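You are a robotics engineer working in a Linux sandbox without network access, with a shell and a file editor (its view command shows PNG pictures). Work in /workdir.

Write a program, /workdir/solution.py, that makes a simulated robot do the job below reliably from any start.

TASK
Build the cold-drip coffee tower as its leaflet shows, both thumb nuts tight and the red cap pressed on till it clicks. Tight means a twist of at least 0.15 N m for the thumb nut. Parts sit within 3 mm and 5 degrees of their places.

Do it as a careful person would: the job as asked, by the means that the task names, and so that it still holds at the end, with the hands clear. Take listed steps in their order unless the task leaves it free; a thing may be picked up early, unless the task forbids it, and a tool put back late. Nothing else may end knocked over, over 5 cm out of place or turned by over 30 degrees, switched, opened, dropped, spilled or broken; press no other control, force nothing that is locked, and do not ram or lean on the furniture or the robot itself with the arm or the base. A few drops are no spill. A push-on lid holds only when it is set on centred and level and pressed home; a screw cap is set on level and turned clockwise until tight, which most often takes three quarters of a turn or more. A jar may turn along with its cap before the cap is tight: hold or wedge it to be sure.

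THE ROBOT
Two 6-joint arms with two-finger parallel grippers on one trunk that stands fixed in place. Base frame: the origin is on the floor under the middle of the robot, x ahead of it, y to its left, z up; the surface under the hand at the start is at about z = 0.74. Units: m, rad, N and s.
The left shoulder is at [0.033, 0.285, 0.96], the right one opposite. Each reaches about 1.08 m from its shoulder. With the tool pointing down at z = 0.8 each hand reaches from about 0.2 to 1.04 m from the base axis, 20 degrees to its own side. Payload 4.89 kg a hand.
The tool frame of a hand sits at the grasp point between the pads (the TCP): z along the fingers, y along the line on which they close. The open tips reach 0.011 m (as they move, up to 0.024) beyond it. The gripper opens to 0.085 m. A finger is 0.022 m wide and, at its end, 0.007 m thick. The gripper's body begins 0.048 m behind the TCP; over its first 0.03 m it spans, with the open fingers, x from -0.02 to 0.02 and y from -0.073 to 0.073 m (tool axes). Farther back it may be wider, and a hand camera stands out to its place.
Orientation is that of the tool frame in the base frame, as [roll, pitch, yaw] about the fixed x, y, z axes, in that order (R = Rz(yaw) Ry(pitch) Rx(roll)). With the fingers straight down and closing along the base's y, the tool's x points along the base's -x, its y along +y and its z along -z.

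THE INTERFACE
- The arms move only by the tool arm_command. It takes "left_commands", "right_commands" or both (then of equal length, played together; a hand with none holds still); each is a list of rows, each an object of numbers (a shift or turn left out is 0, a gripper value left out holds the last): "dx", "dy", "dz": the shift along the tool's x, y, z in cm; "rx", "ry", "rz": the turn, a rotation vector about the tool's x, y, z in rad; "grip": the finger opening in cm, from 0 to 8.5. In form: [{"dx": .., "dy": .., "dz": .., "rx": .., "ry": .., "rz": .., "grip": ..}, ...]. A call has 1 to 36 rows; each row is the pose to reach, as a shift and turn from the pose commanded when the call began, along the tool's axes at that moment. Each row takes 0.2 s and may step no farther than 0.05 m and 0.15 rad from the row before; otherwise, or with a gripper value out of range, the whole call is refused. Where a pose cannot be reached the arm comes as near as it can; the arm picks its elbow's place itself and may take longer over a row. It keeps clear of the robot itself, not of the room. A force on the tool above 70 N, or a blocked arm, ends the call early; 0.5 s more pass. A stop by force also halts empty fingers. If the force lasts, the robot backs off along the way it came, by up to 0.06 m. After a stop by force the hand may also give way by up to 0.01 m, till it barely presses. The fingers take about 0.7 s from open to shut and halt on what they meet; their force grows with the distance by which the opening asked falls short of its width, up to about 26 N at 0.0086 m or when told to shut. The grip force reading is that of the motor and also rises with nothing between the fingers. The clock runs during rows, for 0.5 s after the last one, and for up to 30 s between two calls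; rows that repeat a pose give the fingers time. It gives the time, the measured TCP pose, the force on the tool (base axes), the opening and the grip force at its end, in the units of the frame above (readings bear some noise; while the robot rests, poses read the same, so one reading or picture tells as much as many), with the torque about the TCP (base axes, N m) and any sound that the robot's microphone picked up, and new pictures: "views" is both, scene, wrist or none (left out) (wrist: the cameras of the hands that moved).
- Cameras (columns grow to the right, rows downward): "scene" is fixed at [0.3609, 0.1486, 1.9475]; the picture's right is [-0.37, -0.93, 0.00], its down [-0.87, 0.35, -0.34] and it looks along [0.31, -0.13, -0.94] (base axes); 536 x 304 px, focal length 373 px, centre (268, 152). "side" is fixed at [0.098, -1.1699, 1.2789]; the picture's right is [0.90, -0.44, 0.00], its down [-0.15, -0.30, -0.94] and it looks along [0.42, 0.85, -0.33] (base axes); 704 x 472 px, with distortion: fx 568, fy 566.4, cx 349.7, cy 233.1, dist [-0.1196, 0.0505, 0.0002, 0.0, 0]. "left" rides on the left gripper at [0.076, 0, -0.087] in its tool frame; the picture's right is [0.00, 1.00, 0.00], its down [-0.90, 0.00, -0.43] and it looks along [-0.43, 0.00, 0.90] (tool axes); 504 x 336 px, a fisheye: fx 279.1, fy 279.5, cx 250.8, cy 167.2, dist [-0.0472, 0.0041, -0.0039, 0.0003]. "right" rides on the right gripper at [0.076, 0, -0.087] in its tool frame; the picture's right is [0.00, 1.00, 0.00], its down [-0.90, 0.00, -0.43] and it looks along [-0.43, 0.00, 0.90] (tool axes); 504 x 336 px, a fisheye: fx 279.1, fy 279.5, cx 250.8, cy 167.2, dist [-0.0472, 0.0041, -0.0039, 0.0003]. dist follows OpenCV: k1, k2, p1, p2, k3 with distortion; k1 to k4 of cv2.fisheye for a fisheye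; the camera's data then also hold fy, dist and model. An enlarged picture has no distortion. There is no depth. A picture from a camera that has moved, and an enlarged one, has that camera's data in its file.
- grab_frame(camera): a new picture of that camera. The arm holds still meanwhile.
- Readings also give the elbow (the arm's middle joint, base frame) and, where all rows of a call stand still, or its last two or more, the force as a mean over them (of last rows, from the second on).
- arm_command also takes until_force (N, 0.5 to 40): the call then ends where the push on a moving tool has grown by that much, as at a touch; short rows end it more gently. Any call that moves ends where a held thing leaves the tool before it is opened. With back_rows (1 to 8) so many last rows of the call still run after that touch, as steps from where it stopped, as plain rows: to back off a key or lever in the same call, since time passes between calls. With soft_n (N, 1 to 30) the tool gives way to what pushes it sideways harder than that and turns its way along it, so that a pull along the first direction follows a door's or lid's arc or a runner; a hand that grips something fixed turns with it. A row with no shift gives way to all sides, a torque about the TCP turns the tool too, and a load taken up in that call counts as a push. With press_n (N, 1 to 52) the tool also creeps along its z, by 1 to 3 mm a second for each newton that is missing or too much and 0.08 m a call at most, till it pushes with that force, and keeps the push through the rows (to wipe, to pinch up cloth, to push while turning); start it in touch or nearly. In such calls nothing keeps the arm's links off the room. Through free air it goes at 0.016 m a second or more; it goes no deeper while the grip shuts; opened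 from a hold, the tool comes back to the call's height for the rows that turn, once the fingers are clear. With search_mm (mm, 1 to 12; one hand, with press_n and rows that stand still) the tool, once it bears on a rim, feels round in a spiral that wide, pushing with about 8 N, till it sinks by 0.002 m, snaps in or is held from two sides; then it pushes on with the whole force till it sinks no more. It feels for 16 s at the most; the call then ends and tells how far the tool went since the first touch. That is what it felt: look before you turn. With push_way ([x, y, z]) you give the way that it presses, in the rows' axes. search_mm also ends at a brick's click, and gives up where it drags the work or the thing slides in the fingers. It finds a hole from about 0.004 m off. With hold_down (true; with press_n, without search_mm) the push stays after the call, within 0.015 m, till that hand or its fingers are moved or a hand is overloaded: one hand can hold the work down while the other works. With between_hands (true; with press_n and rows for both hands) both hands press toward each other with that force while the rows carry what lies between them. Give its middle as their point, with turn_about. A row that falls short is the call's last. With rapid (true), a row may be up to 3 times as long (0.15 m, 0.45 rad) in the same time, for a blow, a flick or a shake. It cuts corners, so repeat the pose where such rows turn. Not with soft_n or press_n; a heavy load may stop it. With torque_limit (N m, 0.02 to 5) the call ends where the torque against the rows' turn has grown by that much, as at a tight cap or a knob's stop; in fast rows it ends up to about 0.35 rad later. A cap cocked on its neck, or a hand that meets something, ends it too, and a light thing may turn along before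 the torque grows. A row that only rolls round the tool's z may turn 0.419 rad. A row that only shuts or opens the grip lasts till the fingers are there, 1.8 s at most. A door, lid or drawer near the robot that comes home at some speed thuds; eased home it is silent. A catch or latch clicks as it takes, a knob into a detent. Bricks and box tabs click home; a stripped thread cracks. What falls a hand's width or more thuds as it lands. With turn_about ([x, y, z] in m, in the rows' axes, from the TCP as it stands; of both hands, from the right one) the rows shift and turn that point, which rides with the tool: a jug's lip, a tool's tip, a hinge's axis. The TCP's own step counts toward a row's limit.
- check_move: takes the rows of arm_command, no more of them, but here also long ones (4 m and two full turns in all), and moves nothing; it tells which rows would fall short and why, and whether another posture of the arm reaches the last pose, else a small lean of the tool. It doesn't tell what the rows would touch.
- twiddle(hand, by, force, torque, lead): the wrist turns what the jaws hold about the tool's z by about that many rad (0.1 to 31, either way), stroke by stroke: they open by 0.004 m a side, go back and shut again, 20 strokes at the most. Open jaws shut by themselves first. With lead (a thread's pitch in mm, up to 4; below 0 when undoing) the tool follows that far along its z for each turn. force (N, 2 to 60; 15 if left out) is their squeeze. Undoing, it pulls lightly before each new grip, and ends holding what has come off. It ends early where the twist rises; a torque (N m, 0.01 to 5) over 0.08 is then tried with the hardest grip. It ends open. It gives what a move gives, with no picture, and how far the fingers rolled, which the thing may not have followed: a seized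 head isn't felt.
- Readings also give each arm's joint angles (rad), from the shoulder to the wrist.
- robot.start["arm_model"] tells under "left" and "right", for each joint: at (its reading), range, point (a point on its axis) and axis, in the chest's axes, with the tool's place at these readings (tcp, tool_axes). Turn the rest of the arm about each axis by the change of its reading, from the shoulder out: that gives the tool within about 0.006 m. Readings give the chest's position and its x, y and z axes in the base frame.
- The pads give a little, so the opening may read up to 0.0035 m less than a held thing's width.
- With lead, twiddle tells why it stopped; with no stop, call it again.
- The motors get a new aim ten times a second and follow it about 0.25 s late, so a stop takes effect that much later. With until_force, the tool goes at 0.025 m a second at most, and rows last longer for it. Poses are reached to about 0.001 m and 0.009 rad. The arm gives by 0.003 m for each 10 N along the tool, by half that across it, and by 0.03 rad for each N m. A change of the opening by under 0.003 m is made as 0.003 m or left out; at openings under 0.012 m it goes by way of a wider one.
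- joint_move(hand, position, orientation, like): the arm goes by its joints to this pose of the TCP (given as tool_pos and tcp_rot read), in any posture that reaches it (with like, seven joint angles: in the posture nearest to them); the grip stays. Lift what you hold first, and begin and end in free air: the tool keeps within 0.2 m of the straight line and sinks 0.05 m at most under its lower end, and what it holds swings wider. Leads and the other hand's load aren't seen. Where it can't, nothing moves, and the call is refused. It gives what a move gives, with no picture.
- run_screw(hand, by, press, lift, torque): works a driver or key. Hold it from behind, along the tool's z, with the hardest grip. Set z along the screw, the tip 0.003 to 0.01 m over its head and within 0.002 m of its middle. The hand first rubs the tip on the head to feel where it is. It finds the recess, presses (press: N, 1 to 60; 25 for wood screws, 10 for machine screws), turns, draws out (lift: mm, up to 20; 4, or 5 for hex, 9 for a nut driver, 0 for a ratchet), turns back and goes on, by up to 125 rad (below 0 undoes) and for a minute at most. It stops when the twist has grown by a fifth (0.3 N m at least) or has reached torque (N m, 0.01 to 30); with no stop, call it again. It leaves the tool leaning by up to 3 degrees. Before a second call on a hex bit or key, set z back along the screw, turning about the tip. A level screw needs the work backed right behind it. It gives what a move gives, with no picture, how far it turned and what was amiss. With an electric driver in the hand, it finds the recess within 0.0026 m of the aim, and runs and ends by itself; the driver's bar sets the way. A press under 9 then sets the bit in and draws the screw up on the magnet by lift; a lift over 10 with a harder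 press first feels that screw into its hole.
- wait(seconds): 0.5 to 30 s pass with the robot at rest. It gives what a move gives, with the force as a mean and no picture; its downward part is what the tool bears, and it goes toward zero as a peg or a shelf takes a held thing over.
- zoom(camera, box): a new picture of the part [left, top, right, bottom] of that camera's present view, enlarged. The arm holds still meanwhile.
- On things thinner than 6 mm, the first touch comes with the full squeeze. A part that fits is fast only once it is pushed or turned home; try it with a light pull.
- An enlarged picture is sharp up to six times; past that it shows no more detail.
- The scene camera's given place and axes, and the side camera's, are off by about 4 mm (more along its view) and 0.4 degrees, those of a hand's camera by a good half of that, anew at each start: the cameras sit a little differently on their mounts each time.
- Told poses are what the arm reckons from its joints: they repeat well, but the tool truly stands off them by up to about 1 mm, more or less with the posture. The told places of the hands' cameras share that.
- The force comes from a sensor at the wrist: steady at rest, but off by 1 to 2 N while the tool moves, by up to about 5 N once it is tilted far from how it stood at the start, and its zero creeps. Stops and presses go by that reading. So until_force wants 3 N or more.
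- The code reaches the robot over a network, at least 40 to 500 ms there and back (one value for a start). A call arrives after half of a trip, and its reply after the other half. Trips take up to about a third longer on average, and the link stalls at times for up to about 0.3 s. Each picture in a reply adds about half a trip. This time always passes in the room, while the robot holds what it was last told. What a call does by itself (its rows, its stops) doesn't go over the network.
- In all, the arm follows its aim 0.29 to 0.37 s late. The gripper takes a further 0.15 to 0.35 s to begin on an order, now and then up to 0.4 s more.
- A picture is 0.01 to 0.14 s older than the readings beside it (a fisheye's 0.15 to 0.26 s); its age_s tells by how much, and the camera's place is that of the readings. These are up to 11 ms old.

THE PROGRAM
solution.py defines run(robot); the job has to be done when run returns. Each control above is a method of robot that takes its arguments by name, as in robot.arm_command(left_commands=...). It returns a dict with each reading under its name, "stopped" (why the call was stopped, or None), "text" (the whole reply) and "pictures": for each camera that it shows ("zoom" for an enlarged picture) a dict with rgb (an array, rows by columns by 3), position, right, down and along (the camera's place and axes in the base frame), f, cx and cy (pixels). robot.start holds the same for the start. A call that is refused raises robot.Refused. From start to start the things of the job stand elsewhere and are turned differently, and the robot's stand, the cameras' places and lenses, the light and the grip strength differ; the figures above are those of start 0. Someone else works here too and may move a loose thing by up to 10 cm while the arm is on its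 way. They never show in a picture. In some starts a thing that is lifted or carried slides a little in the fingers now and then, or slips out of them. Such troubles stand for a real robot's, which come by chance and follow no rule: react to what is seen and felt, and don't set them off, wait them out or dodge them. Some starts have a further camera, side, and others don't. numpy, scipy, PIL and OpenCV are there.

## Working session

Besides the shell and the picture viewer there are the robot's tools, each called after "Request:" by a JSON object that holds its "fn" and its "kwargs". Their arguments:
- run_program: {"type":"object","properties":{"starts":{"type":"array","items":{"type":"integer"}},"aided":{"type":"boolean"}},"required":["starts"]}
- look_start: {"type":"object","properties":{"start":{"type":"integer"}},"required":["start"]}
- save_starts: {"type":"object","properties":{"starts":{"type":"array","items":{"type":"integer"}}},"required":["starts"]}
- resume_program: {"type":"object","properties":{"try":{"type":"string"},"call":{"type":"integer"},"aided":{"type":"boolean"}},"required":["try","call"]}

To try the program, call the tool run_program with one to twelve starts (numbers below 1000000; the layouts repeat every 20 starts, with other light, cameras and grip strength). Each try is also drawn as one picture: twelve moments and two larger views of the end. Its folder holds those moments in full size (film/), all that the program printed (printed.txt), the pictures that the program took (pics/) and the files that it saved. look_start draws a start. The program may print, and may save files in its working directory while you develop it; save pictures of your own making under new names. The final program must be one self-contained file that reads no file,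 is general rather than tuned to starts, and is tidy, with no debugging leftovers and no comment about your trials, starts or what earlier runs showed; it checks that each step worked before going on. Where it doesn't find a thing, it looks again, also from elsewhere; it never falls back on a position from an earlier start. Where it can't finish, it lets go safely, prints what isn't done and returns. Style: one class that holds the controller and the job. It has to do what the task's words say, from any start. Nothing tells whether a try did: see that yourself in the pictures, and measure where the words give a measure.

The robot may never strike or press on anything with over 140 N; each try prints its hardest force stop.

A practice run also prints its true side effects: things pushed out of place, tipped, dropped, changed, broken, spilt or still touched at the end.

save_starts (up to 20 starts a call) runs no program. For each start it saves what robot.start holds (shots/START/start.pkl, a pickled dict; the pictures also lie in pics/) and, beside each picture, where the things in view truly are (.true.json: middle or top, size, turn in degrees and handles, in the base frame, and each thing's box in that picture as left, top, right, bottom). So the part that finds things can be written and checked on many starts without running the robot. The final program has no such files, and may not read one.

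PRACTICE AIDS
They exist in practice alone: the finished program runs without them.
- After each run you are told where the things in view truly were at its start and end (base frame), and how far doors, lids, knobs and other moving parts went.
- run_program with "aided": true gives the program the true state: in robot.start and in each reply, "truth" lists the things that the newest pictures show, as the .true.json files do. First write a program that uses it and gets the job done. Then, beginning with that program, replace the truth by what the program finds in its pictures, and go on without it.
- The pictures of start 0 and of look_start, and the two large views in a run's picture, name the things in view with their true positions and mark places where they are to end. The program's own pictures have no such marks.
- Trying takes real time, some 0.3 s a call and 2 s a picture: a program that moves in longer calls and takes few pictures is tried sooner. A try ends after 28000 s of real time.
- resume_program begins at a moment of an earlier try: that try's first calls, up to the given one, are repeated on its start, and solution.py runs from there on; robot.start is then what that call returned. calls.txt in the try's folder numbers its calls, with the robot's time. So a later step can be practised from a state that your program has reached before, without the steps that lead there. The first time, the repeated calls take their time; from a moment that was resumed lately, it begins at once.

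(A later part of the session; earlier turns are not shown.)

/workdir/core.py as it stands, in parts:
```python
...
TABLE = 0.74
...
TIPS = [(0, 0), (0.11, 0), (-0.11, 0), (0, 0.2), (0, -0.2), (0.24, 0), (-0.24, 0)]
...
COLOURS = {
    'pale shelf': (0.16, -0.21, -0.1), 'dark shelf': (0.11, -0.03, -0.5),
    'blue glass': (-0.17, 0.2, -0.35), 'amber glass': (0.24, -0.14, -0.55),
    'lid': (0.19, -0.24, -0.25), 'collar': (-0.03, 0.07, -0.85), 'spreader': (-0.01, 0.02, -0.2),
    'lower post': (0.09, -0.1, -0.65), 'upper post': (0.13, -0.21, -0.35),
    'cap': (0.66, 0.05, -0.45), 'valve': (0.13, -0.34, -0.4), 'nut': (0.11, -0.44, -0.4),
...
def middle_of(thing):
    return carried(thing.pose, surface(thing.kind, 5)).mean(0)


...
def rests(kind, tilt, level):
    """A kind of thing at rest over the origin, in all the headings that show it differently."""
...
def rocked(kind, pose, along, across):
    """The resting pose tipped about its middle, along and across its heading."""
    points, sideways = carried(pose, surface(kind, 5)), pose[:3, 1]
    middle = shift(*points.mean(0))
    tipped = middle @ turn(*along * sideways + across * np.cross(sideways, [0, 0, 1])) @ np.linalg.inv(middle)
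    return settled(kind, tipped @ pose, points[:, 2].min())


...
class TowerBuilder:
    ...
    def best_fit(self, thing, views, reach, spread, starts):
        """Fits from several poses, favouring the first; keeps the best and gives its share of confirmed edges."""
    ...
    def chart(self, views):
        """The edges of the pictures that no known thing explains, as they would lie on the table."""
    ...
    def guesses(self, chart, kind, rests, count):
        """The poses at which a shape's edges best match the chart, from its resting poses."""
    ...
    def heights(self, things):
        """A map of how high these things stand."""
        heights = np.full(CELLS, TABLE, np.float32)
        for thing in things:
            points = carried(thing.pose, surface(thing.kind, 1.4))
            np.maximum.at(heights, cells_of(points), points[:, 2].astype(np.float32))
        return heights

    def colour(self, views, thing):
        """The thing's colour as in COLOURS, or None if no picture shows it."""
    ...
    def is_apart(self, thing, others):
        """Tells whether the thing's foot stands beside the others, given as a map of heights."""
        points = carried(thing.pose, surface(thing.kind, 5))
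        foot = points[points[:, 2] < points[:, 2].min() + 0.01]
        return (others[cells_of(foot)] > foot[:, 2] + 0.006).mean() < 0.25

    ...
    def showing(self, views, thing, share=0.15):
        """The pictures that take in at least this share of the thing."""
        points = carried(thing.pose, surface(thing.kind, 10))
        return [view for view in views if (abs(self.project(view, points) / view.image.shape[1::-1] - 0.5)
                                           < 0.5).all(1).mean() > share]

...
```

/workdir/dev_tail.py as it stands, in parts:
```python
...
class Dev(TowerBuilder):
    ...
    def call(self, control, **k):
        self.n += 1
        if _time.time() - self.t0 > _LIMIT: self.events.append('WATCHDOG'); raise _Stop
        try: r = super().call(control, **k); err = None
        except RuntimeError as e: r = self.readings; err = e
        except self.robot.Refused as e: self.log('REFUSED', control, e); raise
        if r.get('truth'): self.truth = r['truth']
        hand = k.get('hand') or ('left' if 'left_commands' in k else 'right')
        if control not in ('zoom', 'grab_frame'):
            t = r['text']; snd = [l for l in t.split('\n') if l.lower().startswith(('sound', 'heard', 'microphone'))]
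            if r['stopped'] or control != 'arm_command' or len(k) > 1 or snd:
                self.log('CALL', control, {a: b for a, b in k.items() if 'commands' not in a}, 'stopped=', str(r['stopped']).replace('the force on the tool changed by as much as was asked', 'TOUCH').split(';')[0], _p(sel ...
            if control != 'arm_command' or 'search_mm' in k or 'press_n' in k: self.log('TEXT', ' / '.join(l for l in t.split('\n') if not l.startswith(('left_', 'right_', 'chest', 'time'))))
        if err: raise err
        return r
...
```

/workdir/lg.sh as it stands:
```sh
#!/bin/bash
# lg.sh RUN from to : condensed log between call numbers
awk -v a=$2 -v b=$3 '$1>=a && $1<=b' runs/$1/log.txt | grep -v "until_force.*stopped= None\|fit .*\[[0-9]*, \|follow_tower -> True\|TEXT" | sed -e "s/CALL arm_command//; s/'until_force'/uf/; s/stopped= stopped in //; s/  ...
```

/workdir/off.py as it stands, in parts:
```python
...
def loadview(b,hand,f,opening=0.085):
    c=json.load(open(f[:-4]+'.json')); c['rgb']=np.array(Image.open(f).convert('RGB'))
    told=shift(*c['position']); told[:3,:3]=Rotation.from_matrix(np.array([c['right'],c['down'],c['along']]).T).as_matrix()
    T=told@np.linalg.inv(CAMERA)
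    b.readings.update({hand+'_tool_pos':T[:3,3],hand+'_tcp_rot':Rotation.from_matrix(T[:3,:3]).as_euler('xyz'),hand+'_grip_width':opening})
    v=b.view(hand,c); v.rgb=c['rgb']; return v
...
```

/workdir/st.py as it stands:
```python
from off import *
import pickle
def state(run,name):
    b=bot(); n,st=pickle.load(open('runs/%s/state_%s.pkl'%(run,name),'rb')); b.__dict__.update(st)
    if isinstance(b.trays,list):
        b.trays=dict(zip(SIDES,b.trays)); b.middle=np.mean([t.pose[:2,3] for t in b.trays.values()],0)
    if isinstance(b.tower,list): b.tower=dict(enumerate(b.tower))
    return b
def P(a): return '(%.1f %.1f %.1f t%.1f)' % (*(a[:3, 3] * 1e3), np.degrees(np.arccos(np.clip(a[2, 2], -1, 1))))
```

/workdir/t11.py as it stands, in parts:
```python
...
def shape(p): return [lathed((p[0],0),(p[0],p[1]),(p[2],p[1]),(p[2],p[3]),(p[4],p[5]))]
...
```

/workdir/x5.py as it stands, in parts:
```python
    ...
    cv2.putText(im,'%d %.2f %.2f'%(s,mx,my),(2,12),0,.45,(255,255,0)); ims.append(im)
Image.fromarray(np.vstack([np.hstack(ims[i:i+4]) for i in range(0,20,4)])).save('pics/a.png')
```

```bash
cd /workdir; ls -d runs/024*; for s in 41 42 46 47; do echo == $s; ls runs/024_start$s | head -12 | tr '\n' ' '; echo; tail -c 400 runs/024_start$s/printed.txt; tail -n 3 runs/024_start$s/log.txt | cut -c1-200; tail -n 2 runs/024_start$s/calls.txt | cut -c1-200; done; dmesg 2>/dev/null | tail -5; cat /sys/fs/cgroup/memory.max /sys/fs/cgroup/memory.peak /sys/fs/cgroup/memory.events 2>/dev/null; df -h /workdir /tmp | cat; du -sh runs
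```

```text
runs/024_start40
runs/024_start41
runs/024_start42
runs/024_start43
runs/024_start45
runs/024_start46
runs/024_start47
runs/024_start48
runs/024_start49
runs/024_start50
runs/024_start51
runs/024_start52
== 41
calls.txt film film.png log.txt pics printed.txt solution.py state_00.pkl 
   0     0 === STEP 0 base 0
  46    66   solve_mount -> ('right', np.float64(0.26), '[-2.0 -0.2 2.1|0.2 -0.1 -0.0]', '(662.9 -6.9 740.0 t0.0)') 
  61    97   solve_mount -> ('left', np.float64(0.15), '[0.5 -1.4 5.4|-0.2 0.1 0.1]', '(662.9 -6.3 740.0 t0.0)') 
60 95.3 s zoom
61 97.1 s arm_command
== 42
calls.txt film film.png log.txt ov_0064_carafe.jpg ov_0067_carafe.jpg ov_0070_carafe.jpg ov_0072_carafe.jpg ov_0083_valve.jpg ov_0090_nut.jpg ov_0105_paleshelf.jpg ov_0106_darkshelf.jpg 
 144   300  fit nut [90, 105, 108, 127, 128, 137, 138, 140] q0.73 [-0.4 1.2 0.3|0.0 0.0 0.0] (535.7 -122.5 744.6 t0.0) err [-0.3  1.5  0.6]
 144   300  fit lower post [106, 138] q0.96 [-0.0 0.0 -0.3|0.0 0.0 0.0] (790.0 -187.8 744.0 t0.2) err [0.1 2.  0. ]
 144   300  fit lower post [106, 109, 138, 140] q0.94 [0.0 -0.0 -0.1|0.0 -0.0 -0.4] (790.0 -127.9 744.3 t0.2) err [0.1 1.9 0.3]
143 300.2 s zoom
144 300.3 s zoom
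== 46
calls.txt film film.png log.txt pics printed.txt solution.py state_00.pkl 
  61    98  find -> ('filter', 0, 0.743, ('0.43', '(736.7 457.0 744.1 t0.1)')) 
  61    98  find -> ('carafe', 0, 0.743, ('0.15', '(816.8 492.1 741.2 t0.1)')) cpu 6
  61    98  find -> ('nut', 0, 0.743, ('0.55', '(573.3 -152.5 743.5 t0.0)')) 
60 95.7 s zoom
61 97.5 s arm_command
== 47
log.txt ov_0064_carafe.jpg ov_0067_carafe.jpg ov_0070_carafe.jpg ov_0072_carafe.jpg ov_0106_darkshelf.jpg ov_0186_darkshelf.jpg ov_0259_darkshelf.jpg pics printed.txt solution.py state_00.pkl 
 269   695  find -> ('carafe', np.float64(1.57), 0.758, None) cpu 4
 269   695  find -> ('carafe', 3.14, 0.743, None) 
 269   695  find -> ('carafe', 3.14, 0.758, None) cpu 33
Filesystem      Size  Used Avail Use% Mounted on
/dev/vda        252G  4.6G   77G   6% /
/dev/vda        252G  4.6G   77G   6% /
3.1G	runstail: cannot open 'runs/024_start47/calls.txt' for reading: No such file or directory
```

```bash
cd /workdir && ./lg.sh 024_start45 100 180 200 | grep -v " fit " | head -70
```

```text
 100 208 inspect -> (True, '(-0.1 -0.3 87.9 t179.7)', ([-0. , 0.3])) cpu 4
 100 208 outlook -> [56.0 45.4 24.0|0.0 0.0 0.0] 
 102 217 {} stopped= None (783.2 228.1 952.4 t179.4) F [-0.4 0.7 0.4] w 63.3 ['heard: thud']
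 102 217 TESTDROP carafe (783.0 228.6 864.5 t0.4)
 102 217 TROUBLE test drop ['place', 'sight', 'travel', 'glide', '_follow2']
 102 217 === STEP 1 carafe 1
 102 217 base_shift -> [-10. 0. 0.] 
 118 236 find_tray -> ('(768.9 470.1 740.1 t0.0)', 1) 
 118 236 find -> ('carafe', 0.0, 0.743, None) 
 118 236 find -> ('carafe', 0.0, 0.758, None) 
 118 236 find -> ('carafe', np.float64(1.57), 0.743, ('0.11', '(1040.8 123.9 774.1 t89.7)')) 
 118 236 find -> ('carafe', np.float64(1.57), 0.758, None) 
 118 236 find -> ('carafe', 3.14, 0.743, None) 
 118 236 find -> ('carafe', 3.14, 0.758, None) 
 122 257 TRUTH [([0.722, 0.367, 0.777], 101)]
 122 257 examine -> (False, ['(1040.8 123.9 774.1 t89.7)'], False) 
 139 281 find_tray -> ('(770.1 -164.4 740.0 t0.0)', 0) 
 139 281 find -> ('carafe', 0.0, 0.743, None) 
 139 281 find -> ('carafe', 0.0, 0.758, None) 
 139 281 find -> ('carafe', np.float64(1.57), 0.743, None) 
 139 281 find -> ('carafe', np.float64(1.57), 0.758, ('0.10', '(1038.5 123.8 784.0 t84.6)')) 
 139 281 find -> ('carafe', 3.14, 0.743, None) 
 139 281 find -> ('carafe', 3.14, 0.758, None) 
 145 315 TRUTH [([0.722, 0.367, 0.777], 101)]
 145 315 examine -> (False, ['(1038.5 123.8 784.0 t84.6)'], False) 
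 162 340 find_tray -> ('(768.9 470.2 740.1 t0.0)', 1) 
 162 340 find -> ('carafe', 0.0, 0.743, None) 
 162 340 find -> ('carafe', 0.0, 0.758, None) 
 162 340 find -> ('carafe', np.float64(1.57), 0.743, None) cpu 4
 162 340 find -> ('carafe', np.float64(1.57), 0.758, None) cpu 3
 162 340 find -> ('carafe', 3.14, 0.743, None) 
 162 340 find -> ('carafe', 3.14, 0.758, None) 
 178 371 find_tray -> ('(770.0 -164.5 740.0 t0.0)', 0) 
 178 371 find -> ('carafe', 0.0, 0.743, None) 
 178 371 find -> ('carafe', 0.0, 0.758, None) 
 178 371 find -> ('carafe', np.float64(1.57), 0.743, None) cpu 4
 178 371 find -> ('carafe', np.float64(1.57), 0.758, None) cpu 4
 178 371 find -> ('carafe', 3.14, 0.743, None) 
 178 371 find -> ('carafe', 3.14, 0.758, None) 
 178 371 TRUTH [([0.722, 0.367, 0.777], 101)]
 178 371 search -> [] cpu 107
 178 371 TROUBLE it is not to be found ['fetch']
 178 371 === STEP 1 carafe 2
 178 371 base_shift -> [-10. 0. 0.] 
```

```bash
cd /workdir && ./lg.sh 024_start49 290 340 200 | grep -v " fit " | head -30; ./lg.sh 024_start40 690 840 200 | grep -v " fit .* \[[0-9]*\] q0.[6-9]" | head -80
```

```text
 291 654 grip -> 55.5 asked 0.0 force 35.6 
 292 654 inspect -> (True, '(0.5 1.2 83.6 t179.7)', ([-0.2, -0.2])) 
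 292 654 outlook -> [13.9 58.4 63.1|0.0 0.0 0.0] 
 294 668 TESTDROP amber glass (713.3 257.6 888.1 t0.3)
 294 668 TROUBLE test drop ['place', 'sight', 'travel', 'glide', '_follow2']
 294 668 === STEP 6 amber glass 1
 310 689 find_tray -> ('(720.3 465.3 740.0 t0.0)', 0) 
 310 689 find -> ('amber glass', 0.0, 0.743, None) 
 310 689 find -> ('amber glass', 0.0, 0.758, None) 
 310 689 find -> ('amber glass', np.float64(1.57), 0.743, None) 
 310 689 find -> ('amber glass', np.float64(1.57), 0.758, None) 
 310 689 find -> ('amber glass', 3.14, 0.743, None) 
 310 689 find -> ('amber glass', 3.14, 0.758, None) 
 326 740 find_tray -> ('(719.3 -165.2 740.2 t0.0)', 0) 
 326 740 find -> ('amber glass', 0.0, 0.743, None) 
 326 740 find -> ('amber glass', 0.0, 0.758, None) 
 326 740 find -> ('amber glass', np.float64(1.57), 0.743, None) cpu 3
 326 740 find -> ('amber glass', np.float64(1.57), 0.758, None) cpu 4
 326 740 find -> ('amber glass', 3.14, 0.743, None) 
 326 740 find -> ('amber glass', 3.14, 0.758, None) 
 694 1849 grip -> 21.6 asked 0.0 force 27.5 
 695 1849 inspect -> (True, '(-0.5 -0.6 29.9 t179.7)', ([0.2, 0.1])) 
 695 1849 outlook -> [24.2 -65.7 0.0|0.0 0.0 0.0] 
 697 1855 {} stopped= None (728.8 -287.5 895.3 t179.4) F [0.5 0.5 0.1] w 36.4 ['heard: thud']
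 697 1855 TESTDROP cap (728.7 -288.2 865.4 t0.5)
 697 1855 TROUBLE test drop ['place', 'sight', 'travel', 'glide', '_follow2']
 697 1855 === STEP 17 cap 1
 713 1873 find_tray -> ('(670.8 -215.8 740.0 t0.0)', 0) 
 713 1873 find -> ('cap', 0.0, 0.743, ('0.26', '(767.8 -413.0 739.5 t0.0)')) 
 713 1873 find -> ('cap', 0.0, 0.758, ('0.18', '(766.5 -408.3 753.4 t1.5)')) 
 713 1873 find -> ('cap', np.float64(1.57), 0.743, ('0.36', '(762.3 -406.3 750.6 t89.9)')) 
 713 1873 find -> ('cap', np.float64(1.57), 0.758, ('0.33', '(762.5 -403.5 760.8 t83.0)')) 
 713 1873 find -> ('cap', 3.14, 0.743, ('0.27', '(768.4 -410.4 760.0 t167.4)')) 
 713 1873 find -> ('cap', 3.14, 0.758, ('0.19', '(769.1 -406.2 776.4 t166.0)')) 
 718 1893 TRUTH []
 718 1893 examine -> (True, ['(762.3 -406.3 750.6 t89.9)', '(762.5 -403.5 760.8 t83.0)', '(768.4 -410.4 760.0 t167.4)', '(767.8 -413.0 739.5 t0.0)', '(769.1 -406.2 776.4 t166.0)', '(766.5 -408.3 753.4
 718 1893 TRUTH []
 718 1893 search -> [('cap', '(760.9 -405.7 751.7 t95.4)')] cpu 9
 718 1893 plan -> total 18.1 right direct False cost 3.4 grip (-16.1 0.0 26.4 t125.6) open 36 heading 133 cpu 16
 722 1929 fit cap [722] q0.57 [2.0 -1.6 2.4|0.0 0.0 -1.2] (763.0 -407.4 754.1 t95.5) 
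 722 1929 fit cap [722] q0.58 [0.4 -0.3 0.6|0.1 0.1 -0.3] (763.4 -407.7 754.6 t95.5) 
 729 1944 grip -> 22.1 asked 0.0 force 27.1 
 730 1944 inspect -> (True, '(-12.6 0.3 28.4 t125.9)', ([46.4, -0.4])) 
 734 1957 inspect -> (True, '(-11.4 -0.2 27.8 t126.1)', ([46.3, -1. ])) 
 737 1971 {uf: 4.5} row 17 (right hand): TOUCH (762.5 -49.8 766.3 t126.1) F [0.9 2.2 4.2] w 22.1 
 738 1972 grip -> 37.7 asked 37.5 force 0.0 
 739 1974 put_down -> [('cap', '(755.8 -35.5 740.0 t0.1)')] cpu 4
 739 1974 plan -> total 1.0 right direct True cost 0.0 grip (0.0 0.0 29.8 t180.0) open 36 heading 23 
 750 2000 grip -> 21.6 asked 0.0 force 26.7 
 751 2000 inspect -> (True, '(0.1 -0.7 29.9 t179.5)', ([ 0.4, -0.3])) 
 751 2000 outlook -> [-69.3 10.1 0.0|0.0 0.0 0.0] 
 753 2008 {} row 5 (right hand): the held thing left the tool (717.0 -6.8 989.2 t179.4) F [1. 0.1 0.1] w 0.0 ['heard: thud']
 753 2008 TROUBLE it slipped out of the fingers ['place', 'sight', 'travel', 'glide', '_follow2', 'follow']
 753 2008 === STEP 17 cap 2
 769 2028 find_tray -> ('(670.7 -215.9 739.9 t0.0)', 0) 
 769 2028 find -> ('cap', 0.0, 0.743, ('0.14', '(649.6 -18.8 744.2 t2.2)')) 
 769 2028 find -> ('cap', 0.0, 0.758, None) 
 769 2028 find -> ('cap', np.float64(1.57), 0.743, None) 
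 769 2028 find -> ('cap', np.float64(1.57), 0.758, None) 
 769 2028 find -> ('cap', 3.14, 0.743, ('0.14', '(645.6 -22.1 760.0 t167.1)')) 
 769 2028 find -> ('cap', 3.14, 0.758, None) 
 777 2054 TRUTH []
 777 2054 examine -> (False, ['(645.6 -22.1 760.0 t167.1)', '(649.6 -18.8 744.2 t2.2)'], False) 
 795 2080 find_tray -> ('(669.9 415.1 740.2 t0.0)', 0) 
 795 2080 find -> ('cap', 0.0, 0.743, None) 
 795 2080 find -> ('cap', 0.0, 0.758, ('0.10', '(646.6 -17.4 753.3 t1.1)')) 
 795 2080 find -> ('cap', np.float64(1.57), 0.743, None) 
 795 2080 find -> ('cap', np.float64(1.57), 0.758, None) 
 795 2080 find -> ('cap', 3.14, 0.743, ('0.15', '(645.4 -17.9 756.6 t180.0)')) 
 795 2080 find -> ('cap', 3.14, 0.758, ('0.15', '(646.3 -14.7 773.0 t180.0)')) 
 801 2111 TRUTH []
 801 2111 examine -> (False, ['(645.4 -17.9 756.6 t180.0)', '(646.3 -14.7 773.0 t180.0)', '(646.6 -17.4 753.3 t1.1)'], False) 
 816 2134 find_tray -> ('(670.8 -215.8 740.0 t0.0)', 0) 
 816 2134 find -> ('cap', 0.0, 0.743, None) 
 816 2134 find -> ('cap', 0.0, 0.758, None) 
 816 2134 find -> ('cap', np.float64(1.57), 0.743, None) 
 816 2134 find -> ('cap', np.float64(1.57), 0.758, None) 
 816 2134 find -> ('cap', 3.14, 0.743, None) 
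 816 2134 find -> ('cap', 3.14, 0.758, ('0.11', '(646.2 -14.3 778.1 t168.3)')) 
 821 2169 TRUTH []
 821 2169 examine -> (False, ['(646.2 -14.3 778.1 t168.3)'], False) 
 838 2195 find_tray -> ('(669.9 415.1 740.2 t0.0)', 0) 
 838 2195 find -> ('cap', 0.0, 0.743, None) 
 838 2195 find -> ('cap', 0.0, 0.758, None) 
 838 2195 find -> ('cap', np.float64(1.57), 0.743, None) 
 838 2195 find -> ('cap', np.float64(1.57), 0.758, None) 
 838 2195 find -> ('cap', 3.14, 0.743, None) 
 838 2195 find -> ('cap', 3.14, 0.758, None) 
 838 2195 TRUTH []
 838 2195 search -> [] cpu 81
 838 2195 TROUBLE it is not to be found ['fetch']
 838 2195 === STEP 17 cap 3
```

```bash
cd /workdir && ls runs/024_start40/pics | grep -n "" | sed -n '1,3p' ; cat > mz.py <<'EOF'
"""mz.py RUN from to [cols] [size]: montage of the zoom pictures between call numbers"""
import sys,glob,cv2,numpy as np
run,a,b=sys.argv[1],int(sys.argv[2]),int(sys.argv[3]); cols=int(sys.argv[4]) if len(sys.argv)>4 else 5; S=int(sys.argv[5]) if len(sys.argv)>5 else 300
def zooms(run):
    ns=[int(l.split()[0]) for l in open('runs/%s/calls.txt'%run) if l.split() and l.split()[-1] in('zoom','grab_frame') and l.split()[0].isdigit()]
    fs=sorted(glob.glob('runs/%s/pics/*.png'%run)); fs=[f for f in fs if not f.split('/')[-1].startswith('000_')]
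    return dict(zip(ns,fs))
ims=[]
for n,f in zooms(run).items():
    if a<=n<=b:
        im=cv2.imread(f); k=S/max(im.shape[:2]); im=cv2.resize(im,None,fx=k,fy=k,interpolation=cv2.INTER_AREA); c=np.zeros((S,S,3),np.uint8); c[:im.shape[0],:im.shape[1]]=im[:S,:S]; cv2.putText(c,str(n),(4,16),0,.55,(0,0,255),2); ims.append(c)
ims+=[ims[0]*0]*(-len(ims)%cols)
cv2.imwrite('pics/a.png',np.vstack([np.hstack(ims[i:i+cols]) for i in range(0,len(ims),cols)]))
EOF
ls runs/024_start40/pics | tail -3; grep -c zoom runs/024_start40/calls.txt; ls runs/024_start40/pics/*.png | wc -l; python mz.py 024_start40 754 777 4 380; cp pics/a.png pics/b.png;  python mz.py 024_start49 295 310 4 380; cp pics/a.png pics/c.png; python mz.py 024_start45 103 118 4 380
```

```text
1:000_left.json
2:000_left.png
3:000_right.json
997_zoom.png
998_zoom.json
998_zoom.png
437
441
```

View /workdir/pics/b.png

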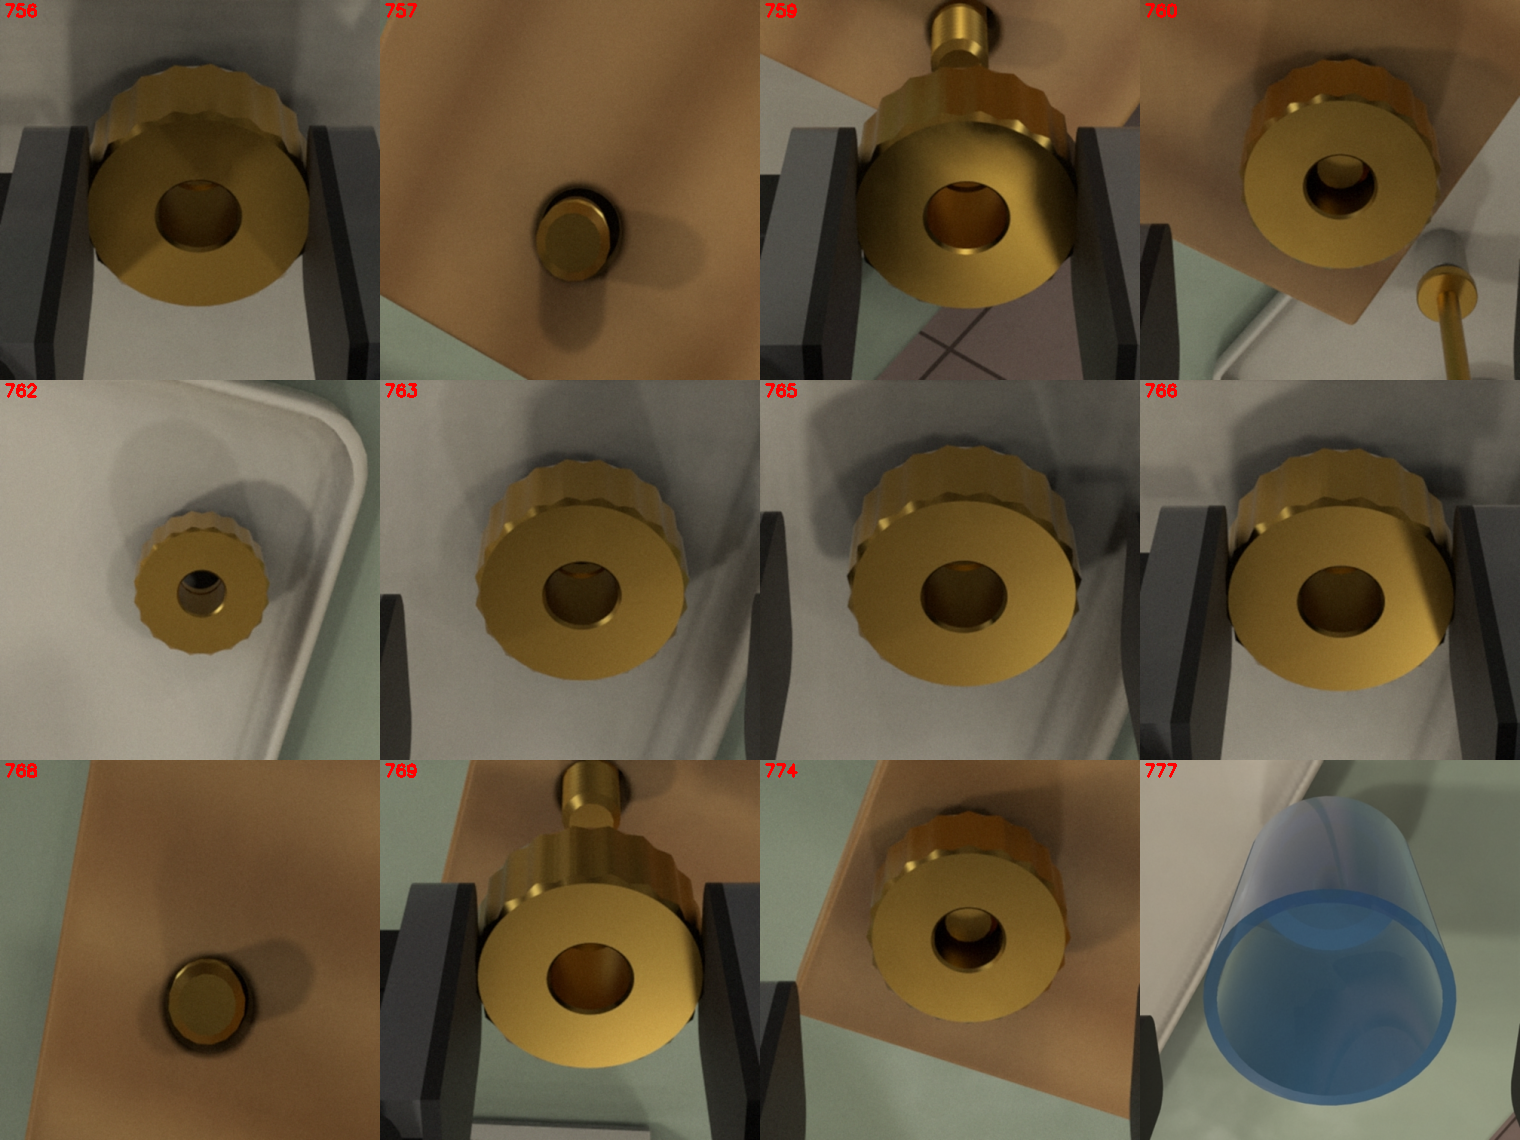

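View /workdir/pics/c.png

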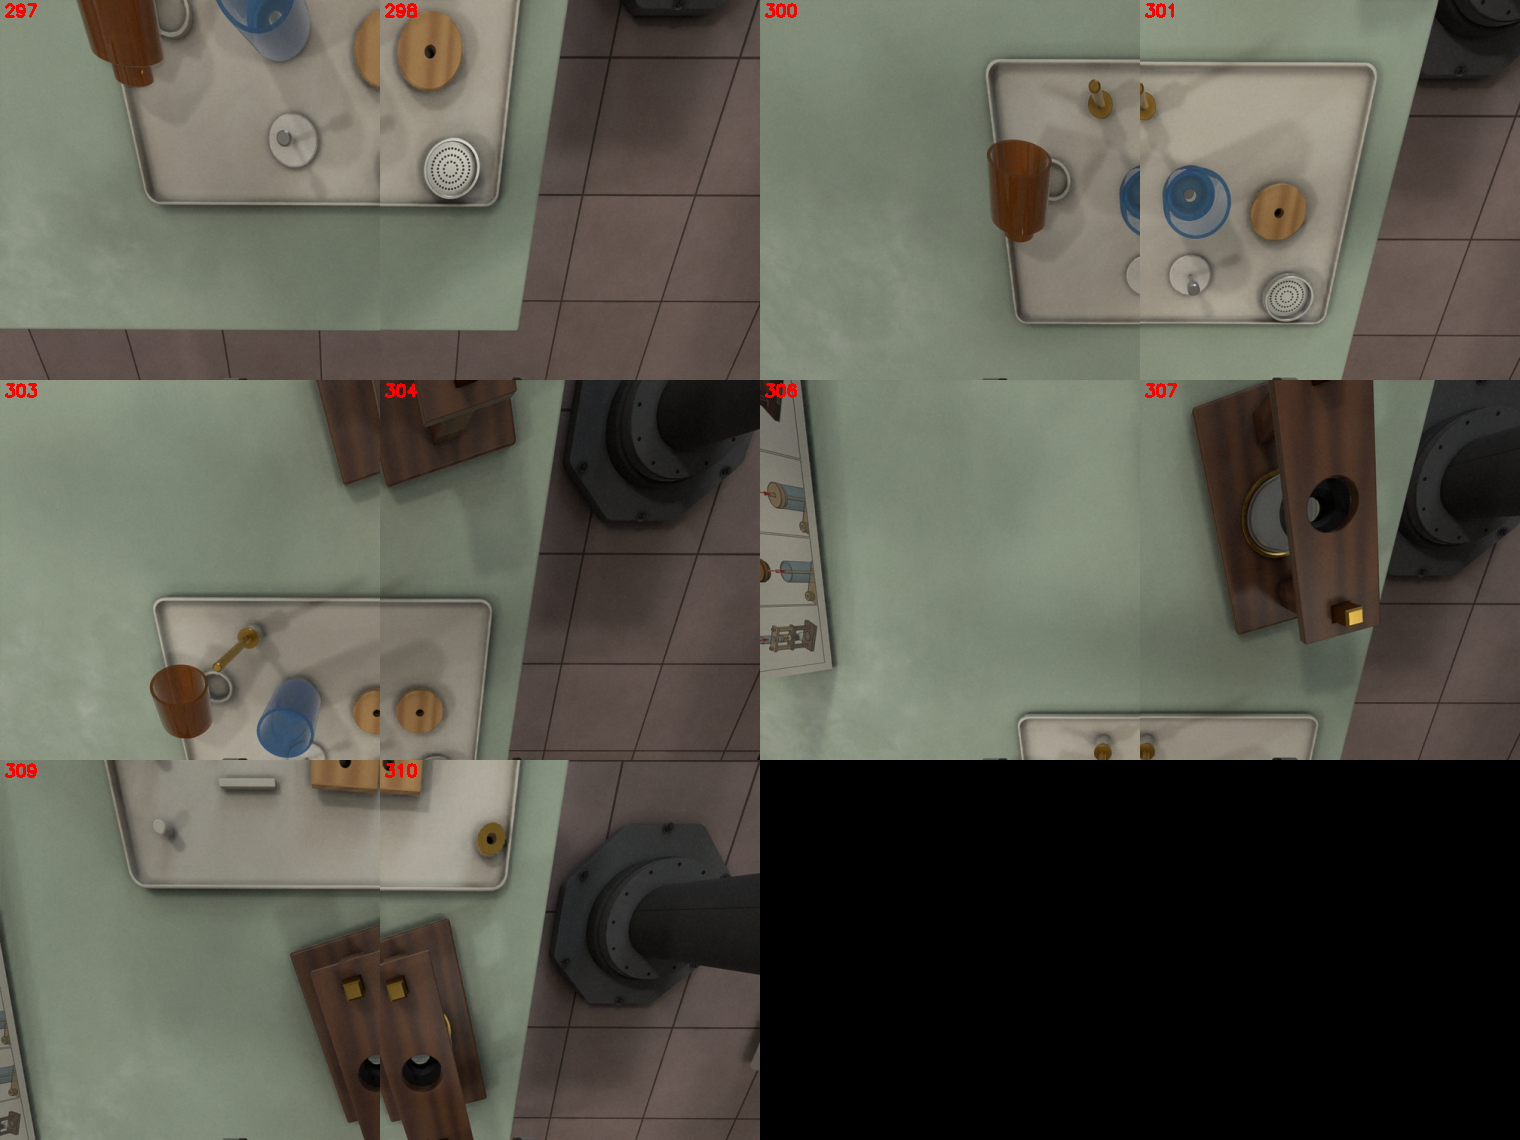

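View /workdir/pics/a.png

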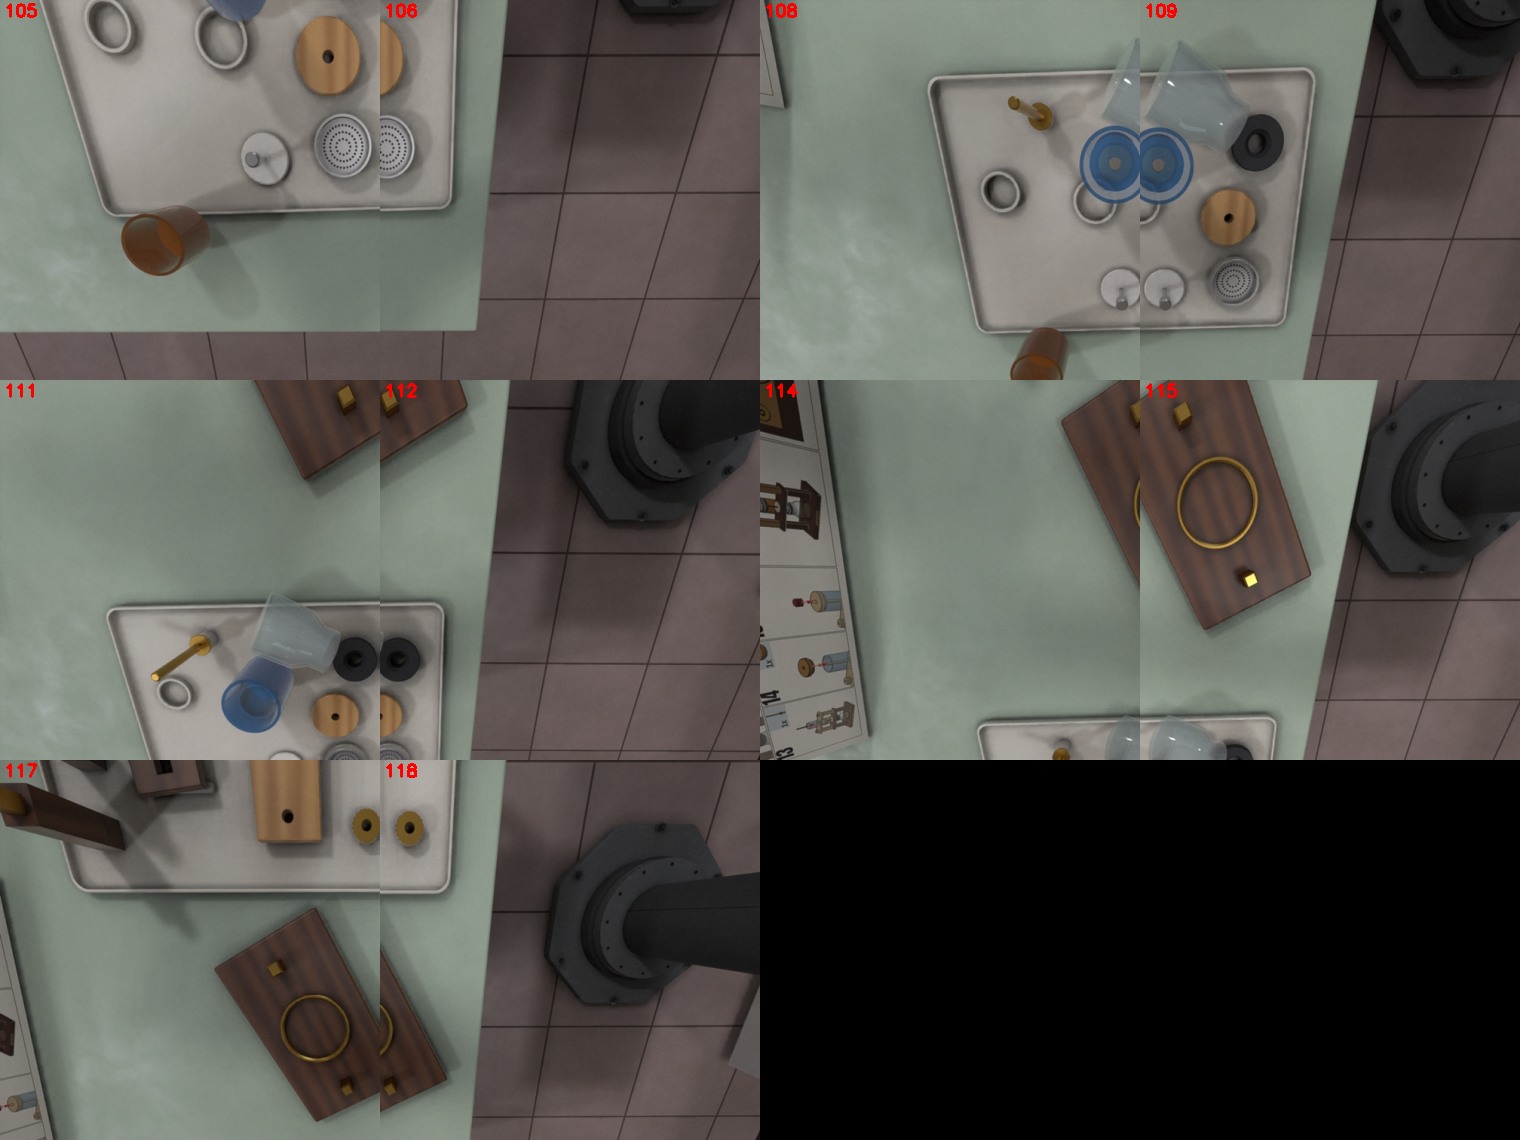

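```bash
cd /workdir && cat > mz.py <<'EOF'
"""mz.py RUN from to [cols] [size]: montage of the pictures between call numbers"""
import sys,glob,cv2,numpy as np
run,a,b=sys.argv[1],int(sys.argv[2]),int(sys.argv[3]); cols=int(sys.argv[4]) if len(sys.argv)>4 else 5; S=int(sys.argv[5]) if len(sys.argv)>5 else 300
ims=[]
for n,f in sorted((int(f.split('/')[-1].split('_')[0]),f) for f in glob.glob('runs/%s/pics/*.png'%run)):
    if a<=n<=b:
        im=cv2.imread(f); k=S/max(im.shape[:2]); im=cv2.resize(im,None,fx=k,fy=k,interpolation=cv2.INTER_AREA); c=np.zeros((S,S,3),np.uint8); c[:im.shape[0],:im.shape[1]]=im[:S,:S]; cv2.putText(c,str(n),(4,16),0,.55,(0,0,255),2); ims.append(c)
ims+=[ims[0]*0]*(-len(ims)%cols)
cv2.imwrite('pics/a.png',np.vstack([np.hstack(ims[i:i+cols]) for i in range(0,len(ims),cols)]))
EOF
ls runs/024_start49/pics | sed -n '9,12p;200,204p'; python mz.py 024_start40 760 776 5 300
cat > t22.py <<'EOF'
from st import *
import glob
def views_of(b,run,a,z,hand):
    fs=sorted((int(f.split('/')[-1].split('_')[0]),f) for f in glob.glob('runs/%s/pics/*_zoom.png'%run))
    return [loadview(b,hand,f) for n,f in fs if a<=n<=z]
if __name__=='__main__':
  for run,st,a,z,kind,c in (('024_start49','06_1',295,310,'amber glass',(.856,.451)),('024_start45','01_1',103,118,'carafe',(.722,.367))):
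    b=state(run,st); views=views_of(b,run,a,z,'left'); chart=b.chart(views)
    for lv in (.003,.018):
      for rank,(match,pose) in enumerate(b.guesses(chart,kind,rests(kind,np.pi/2,TABLE+lv),30)):
        t=Record(kind=kind,pose=pose); d=np.linalg.norm(middle_of(t)[:2]-c)
        if d>.03 and rank>2: continue
        col=b.colour(views,t)
        if col is None: continue
        unlike=np.sum(((col-COLOURS[kind])/[.06,.06,.2])**2); ap=b.is_apart(t,b.heights(b.things))
        q=b.best_fit(t,b.showing(views,t),.007,(.004,.06),[rocked(kind,t.pose,*tip) for tip in TIPS])
        print(kind,lv,rank,'d %.0f match %.2f'%(d*1e3,match),col,'unlike %.1f'%unlike,ap,'q %.2f'%q,P(t.pose))
EOF
OMP_NUM_THREADS=1 python t22.py
```

```text
005_zoom.json
005_zoom.png
006_zoom.json
006_zoom.png
295_zoom.png
297_zoom.json
297_zoom.png
300_zoom.json
300_zoom.png
amber glass 0.003 0 d 628 match 0.26 [ 0.18 -0.06 -0.54] unlike 2.7 True q 0.34 (748.6 -218.6 769.8 t90.0)
amber glass 0.003 1 d 613 match 0.22 [ 0.19 -0.08 -0.52] unlike 1.9 True q 0.32 (735.1 -102.6 770.6 t90.0)
amber glass 0.003 2 d 339 match 0.19 [ 0.17 -0.19 -0.03] unlike 9.1 True q 0.55 (642.7 254.6 770.9 t90.0)
amber glass 0.018 0 d 626 match 0.16 [ 0.15 -0.05 -0.49] unlike 4.4 True q 0.36 (744.8 -221.4 807.8 t105.3)
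amber glass 0.018 1 d 343 match 0.15 [ 0.2  -0.18 -0.05] unlike 7.1 True q 0.56 (647.1 247.8 805.3 t108.2)
amber glass 0.018 2 d 598 match 0.15 [-0.01 -0.01 -0.47] unlike 21.9 True q 0.00 (868.9 -198.0 786.0 t90.0)
carafe 0.003 0 d 459 match 0.32 [ 0.11 -0.13 -0.11] unlike 13.5 False q 0.56 (681.2 -91.4 775.9 t92.5)
carafe 0.003 1 d 365 match 0.30 [-0.02 -0.01  0.05] unlike 1.1 True q 0.48 (1085.0 224.0 776.8 t75.2)
carafe 0.003 2 d 394 match 0.28 [-0.02 -0.01  0.06] unlike 1.2 True q 0.59 (1064.4 253.1 775.3 t90.7)
carafe 0.018 0 d 457 match 0.34 [ 0.1  -0.12 -0.1 ] unlike 11.4 True q 0.62 (675.2 -96.2 791.6 t78.7)
carafe 0.018 1 d 355 match 0.28 [-0.02 -0.01  0.05] unlike 1.1 True q 0.57 (1066.5 215.5 792.8 t75.6)
carafe 0.018 2 d 442 match 0.28 [-0.01 -0.01  0.22] unlike 3.1 True q 0.49 (646.6 -27.4 796.5 t95.7)
```

View /workdir/pics/a.png

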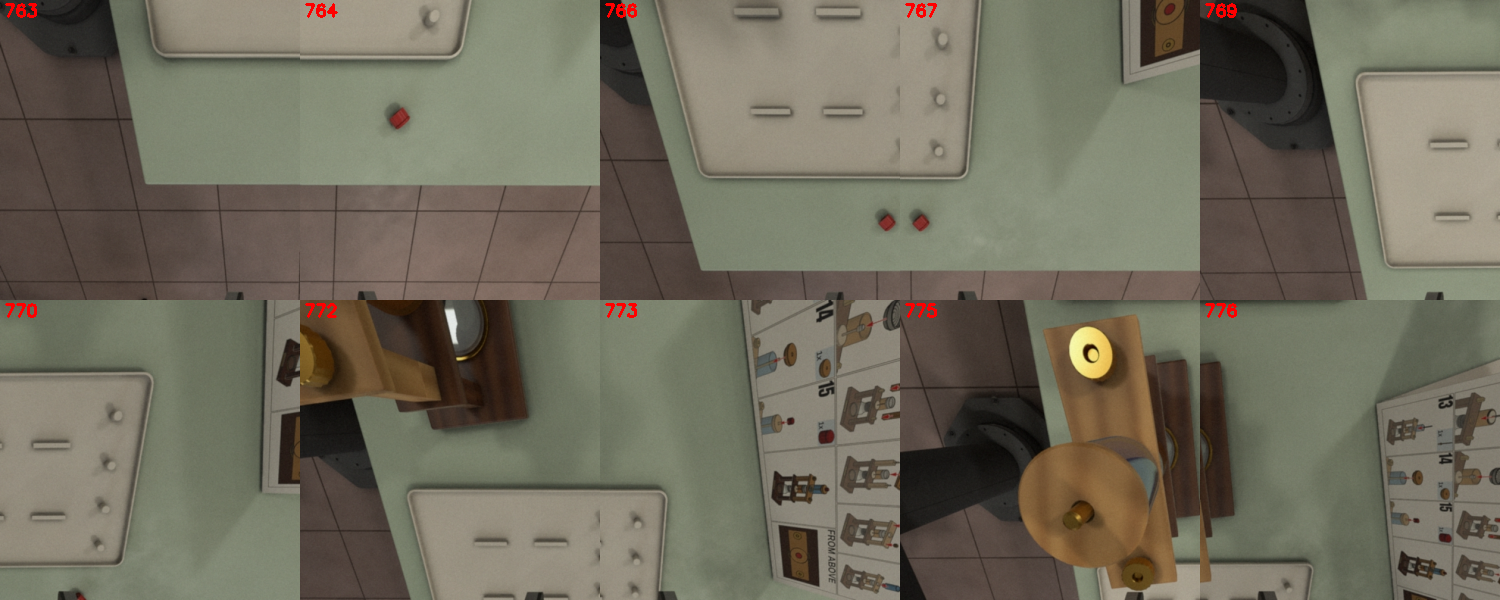

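```bash
cd /workdir && cat > zm.py <<'EOF'
import glob
def zooms(run):
    ns=[int(l.split()[0]) for l in open('runs/%s/calls.txt'%run) if l.split() and l.split()[-1] in('zoom','grab_frame') and l.split()[0].isdigit()]
    fs=[f for n,f in sorted((int(f.split('/')[-1].split('_')[0]),f) for f in glob.glob('runs/%s/pics/*.png'%run)) if n]
    return dict(zip(ns[len(ns)-len(fs):] if len(fs)<len(ns) else ns,fs))
EOF
sed -i 's/^for n,f in sorted.*/from zm import zooms\nfor n,f in zooms(run).items():/' mz.py
python - <<'EOF'
import re
t=open('t22.py').read()
t=t.replace("""    fs=sorted((int(f.split('/')[-1].split('_')[0]),f) for f in glob.glob('runs/%s/pics/*_zoom.png'%run))
""","    fs=zooms(run).items()\n").replace("import glob","from zm import zooms")
open('t22.py','w').write(t)
EOF
python mz.py 024_start40 754 777 6 260; OMP_NUM_THREADS=1 python t22.py
```

```text
amber glass 0.003 0 d 367 match 0.38 [-0.04 -0.01 -0.09] unlike 31.6 True q 0.72 (1074.0 103.3 771.1 t92.1)
amber glass 0.003 1 d 362 match 0.35 [-0.04 -0.01 -0.08] unlike 31.5 True q 0.78 (1095.5 216.8 784.7 t101.3)
amber glass 0.003 2 d 328 match 0.34 [-0.05 -0.01 -0.07] unlike 33.8 True q 0.65 (1092.0 167.7 768.0 t90.0)
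amber glass 0.003 22 d 3 match 0.24 [ 0.31 -0.28 -0.69] unlike 6.8 True q 0.56 (850.6 403.4 792.8 t104.8)
amber glass 0.018 0 d 358 match 0.34 [-0.03 -0.   -0.05] unlike 31.3 True q 0.75 (1075.9 215.4 795.9 t95.5)
amber glass 0.018 1 d 324 match 0.33 [-0.03 -0.01 -0.05] unlike 31.6 True q 0.63 (1071.6 164.8 789.6 t88.3)
amber glass 0.018 2 d 363 match 0.33 [-0.02 -0.   -0.08] unlike 30.1 True q 0.67 (1057.8 101.6 788.4 t91.6)
amber glass 0.018 23 d 2 match 0.25 [ 0.31 -0.27 -0.67] unlike 6.9 True q 0.49 (853.4 404.5 783.4 t91.1)
carafe 0.003 0 d 459 match 0.32 [ 0.11 -0.14 -0.11] unlike 14.2 False q 0.54 (681.1 -91.3 775.3 t92.9)
carafe 0.003 1 d 365 match 0.30 [-0.02 -0.01  0.06] unlike 1.2 True q 0.51 (1087.8 222.9 772.1 t81.4)
carafe 0.003 2 d 394 match 0.28 [-0.02 -0.01  0.06] unlike 1.2 True q 0.54 (1064.1 252.7 775.4 t90.1)
carafe 0.018 0 d 457 match 0.34 [ 0.1  -0.13 -0.1 ] unlike 12.9 True q 0.57 (674.9 -88.7 792.2 t78.8)
carafe 0.018 1 d 355 match 0.29 [-0.02 -0.01  0.05] unlike 1.1 True q 0.58 (1066.9 215.5 792.0 t75.3)
carafe 0.018 2 d 446 match 0.28 [ 0.08  0.01 -0.1 ] unlike 4.6 True q 0.34 (488.4 723.8 790.4 t91.0)
```

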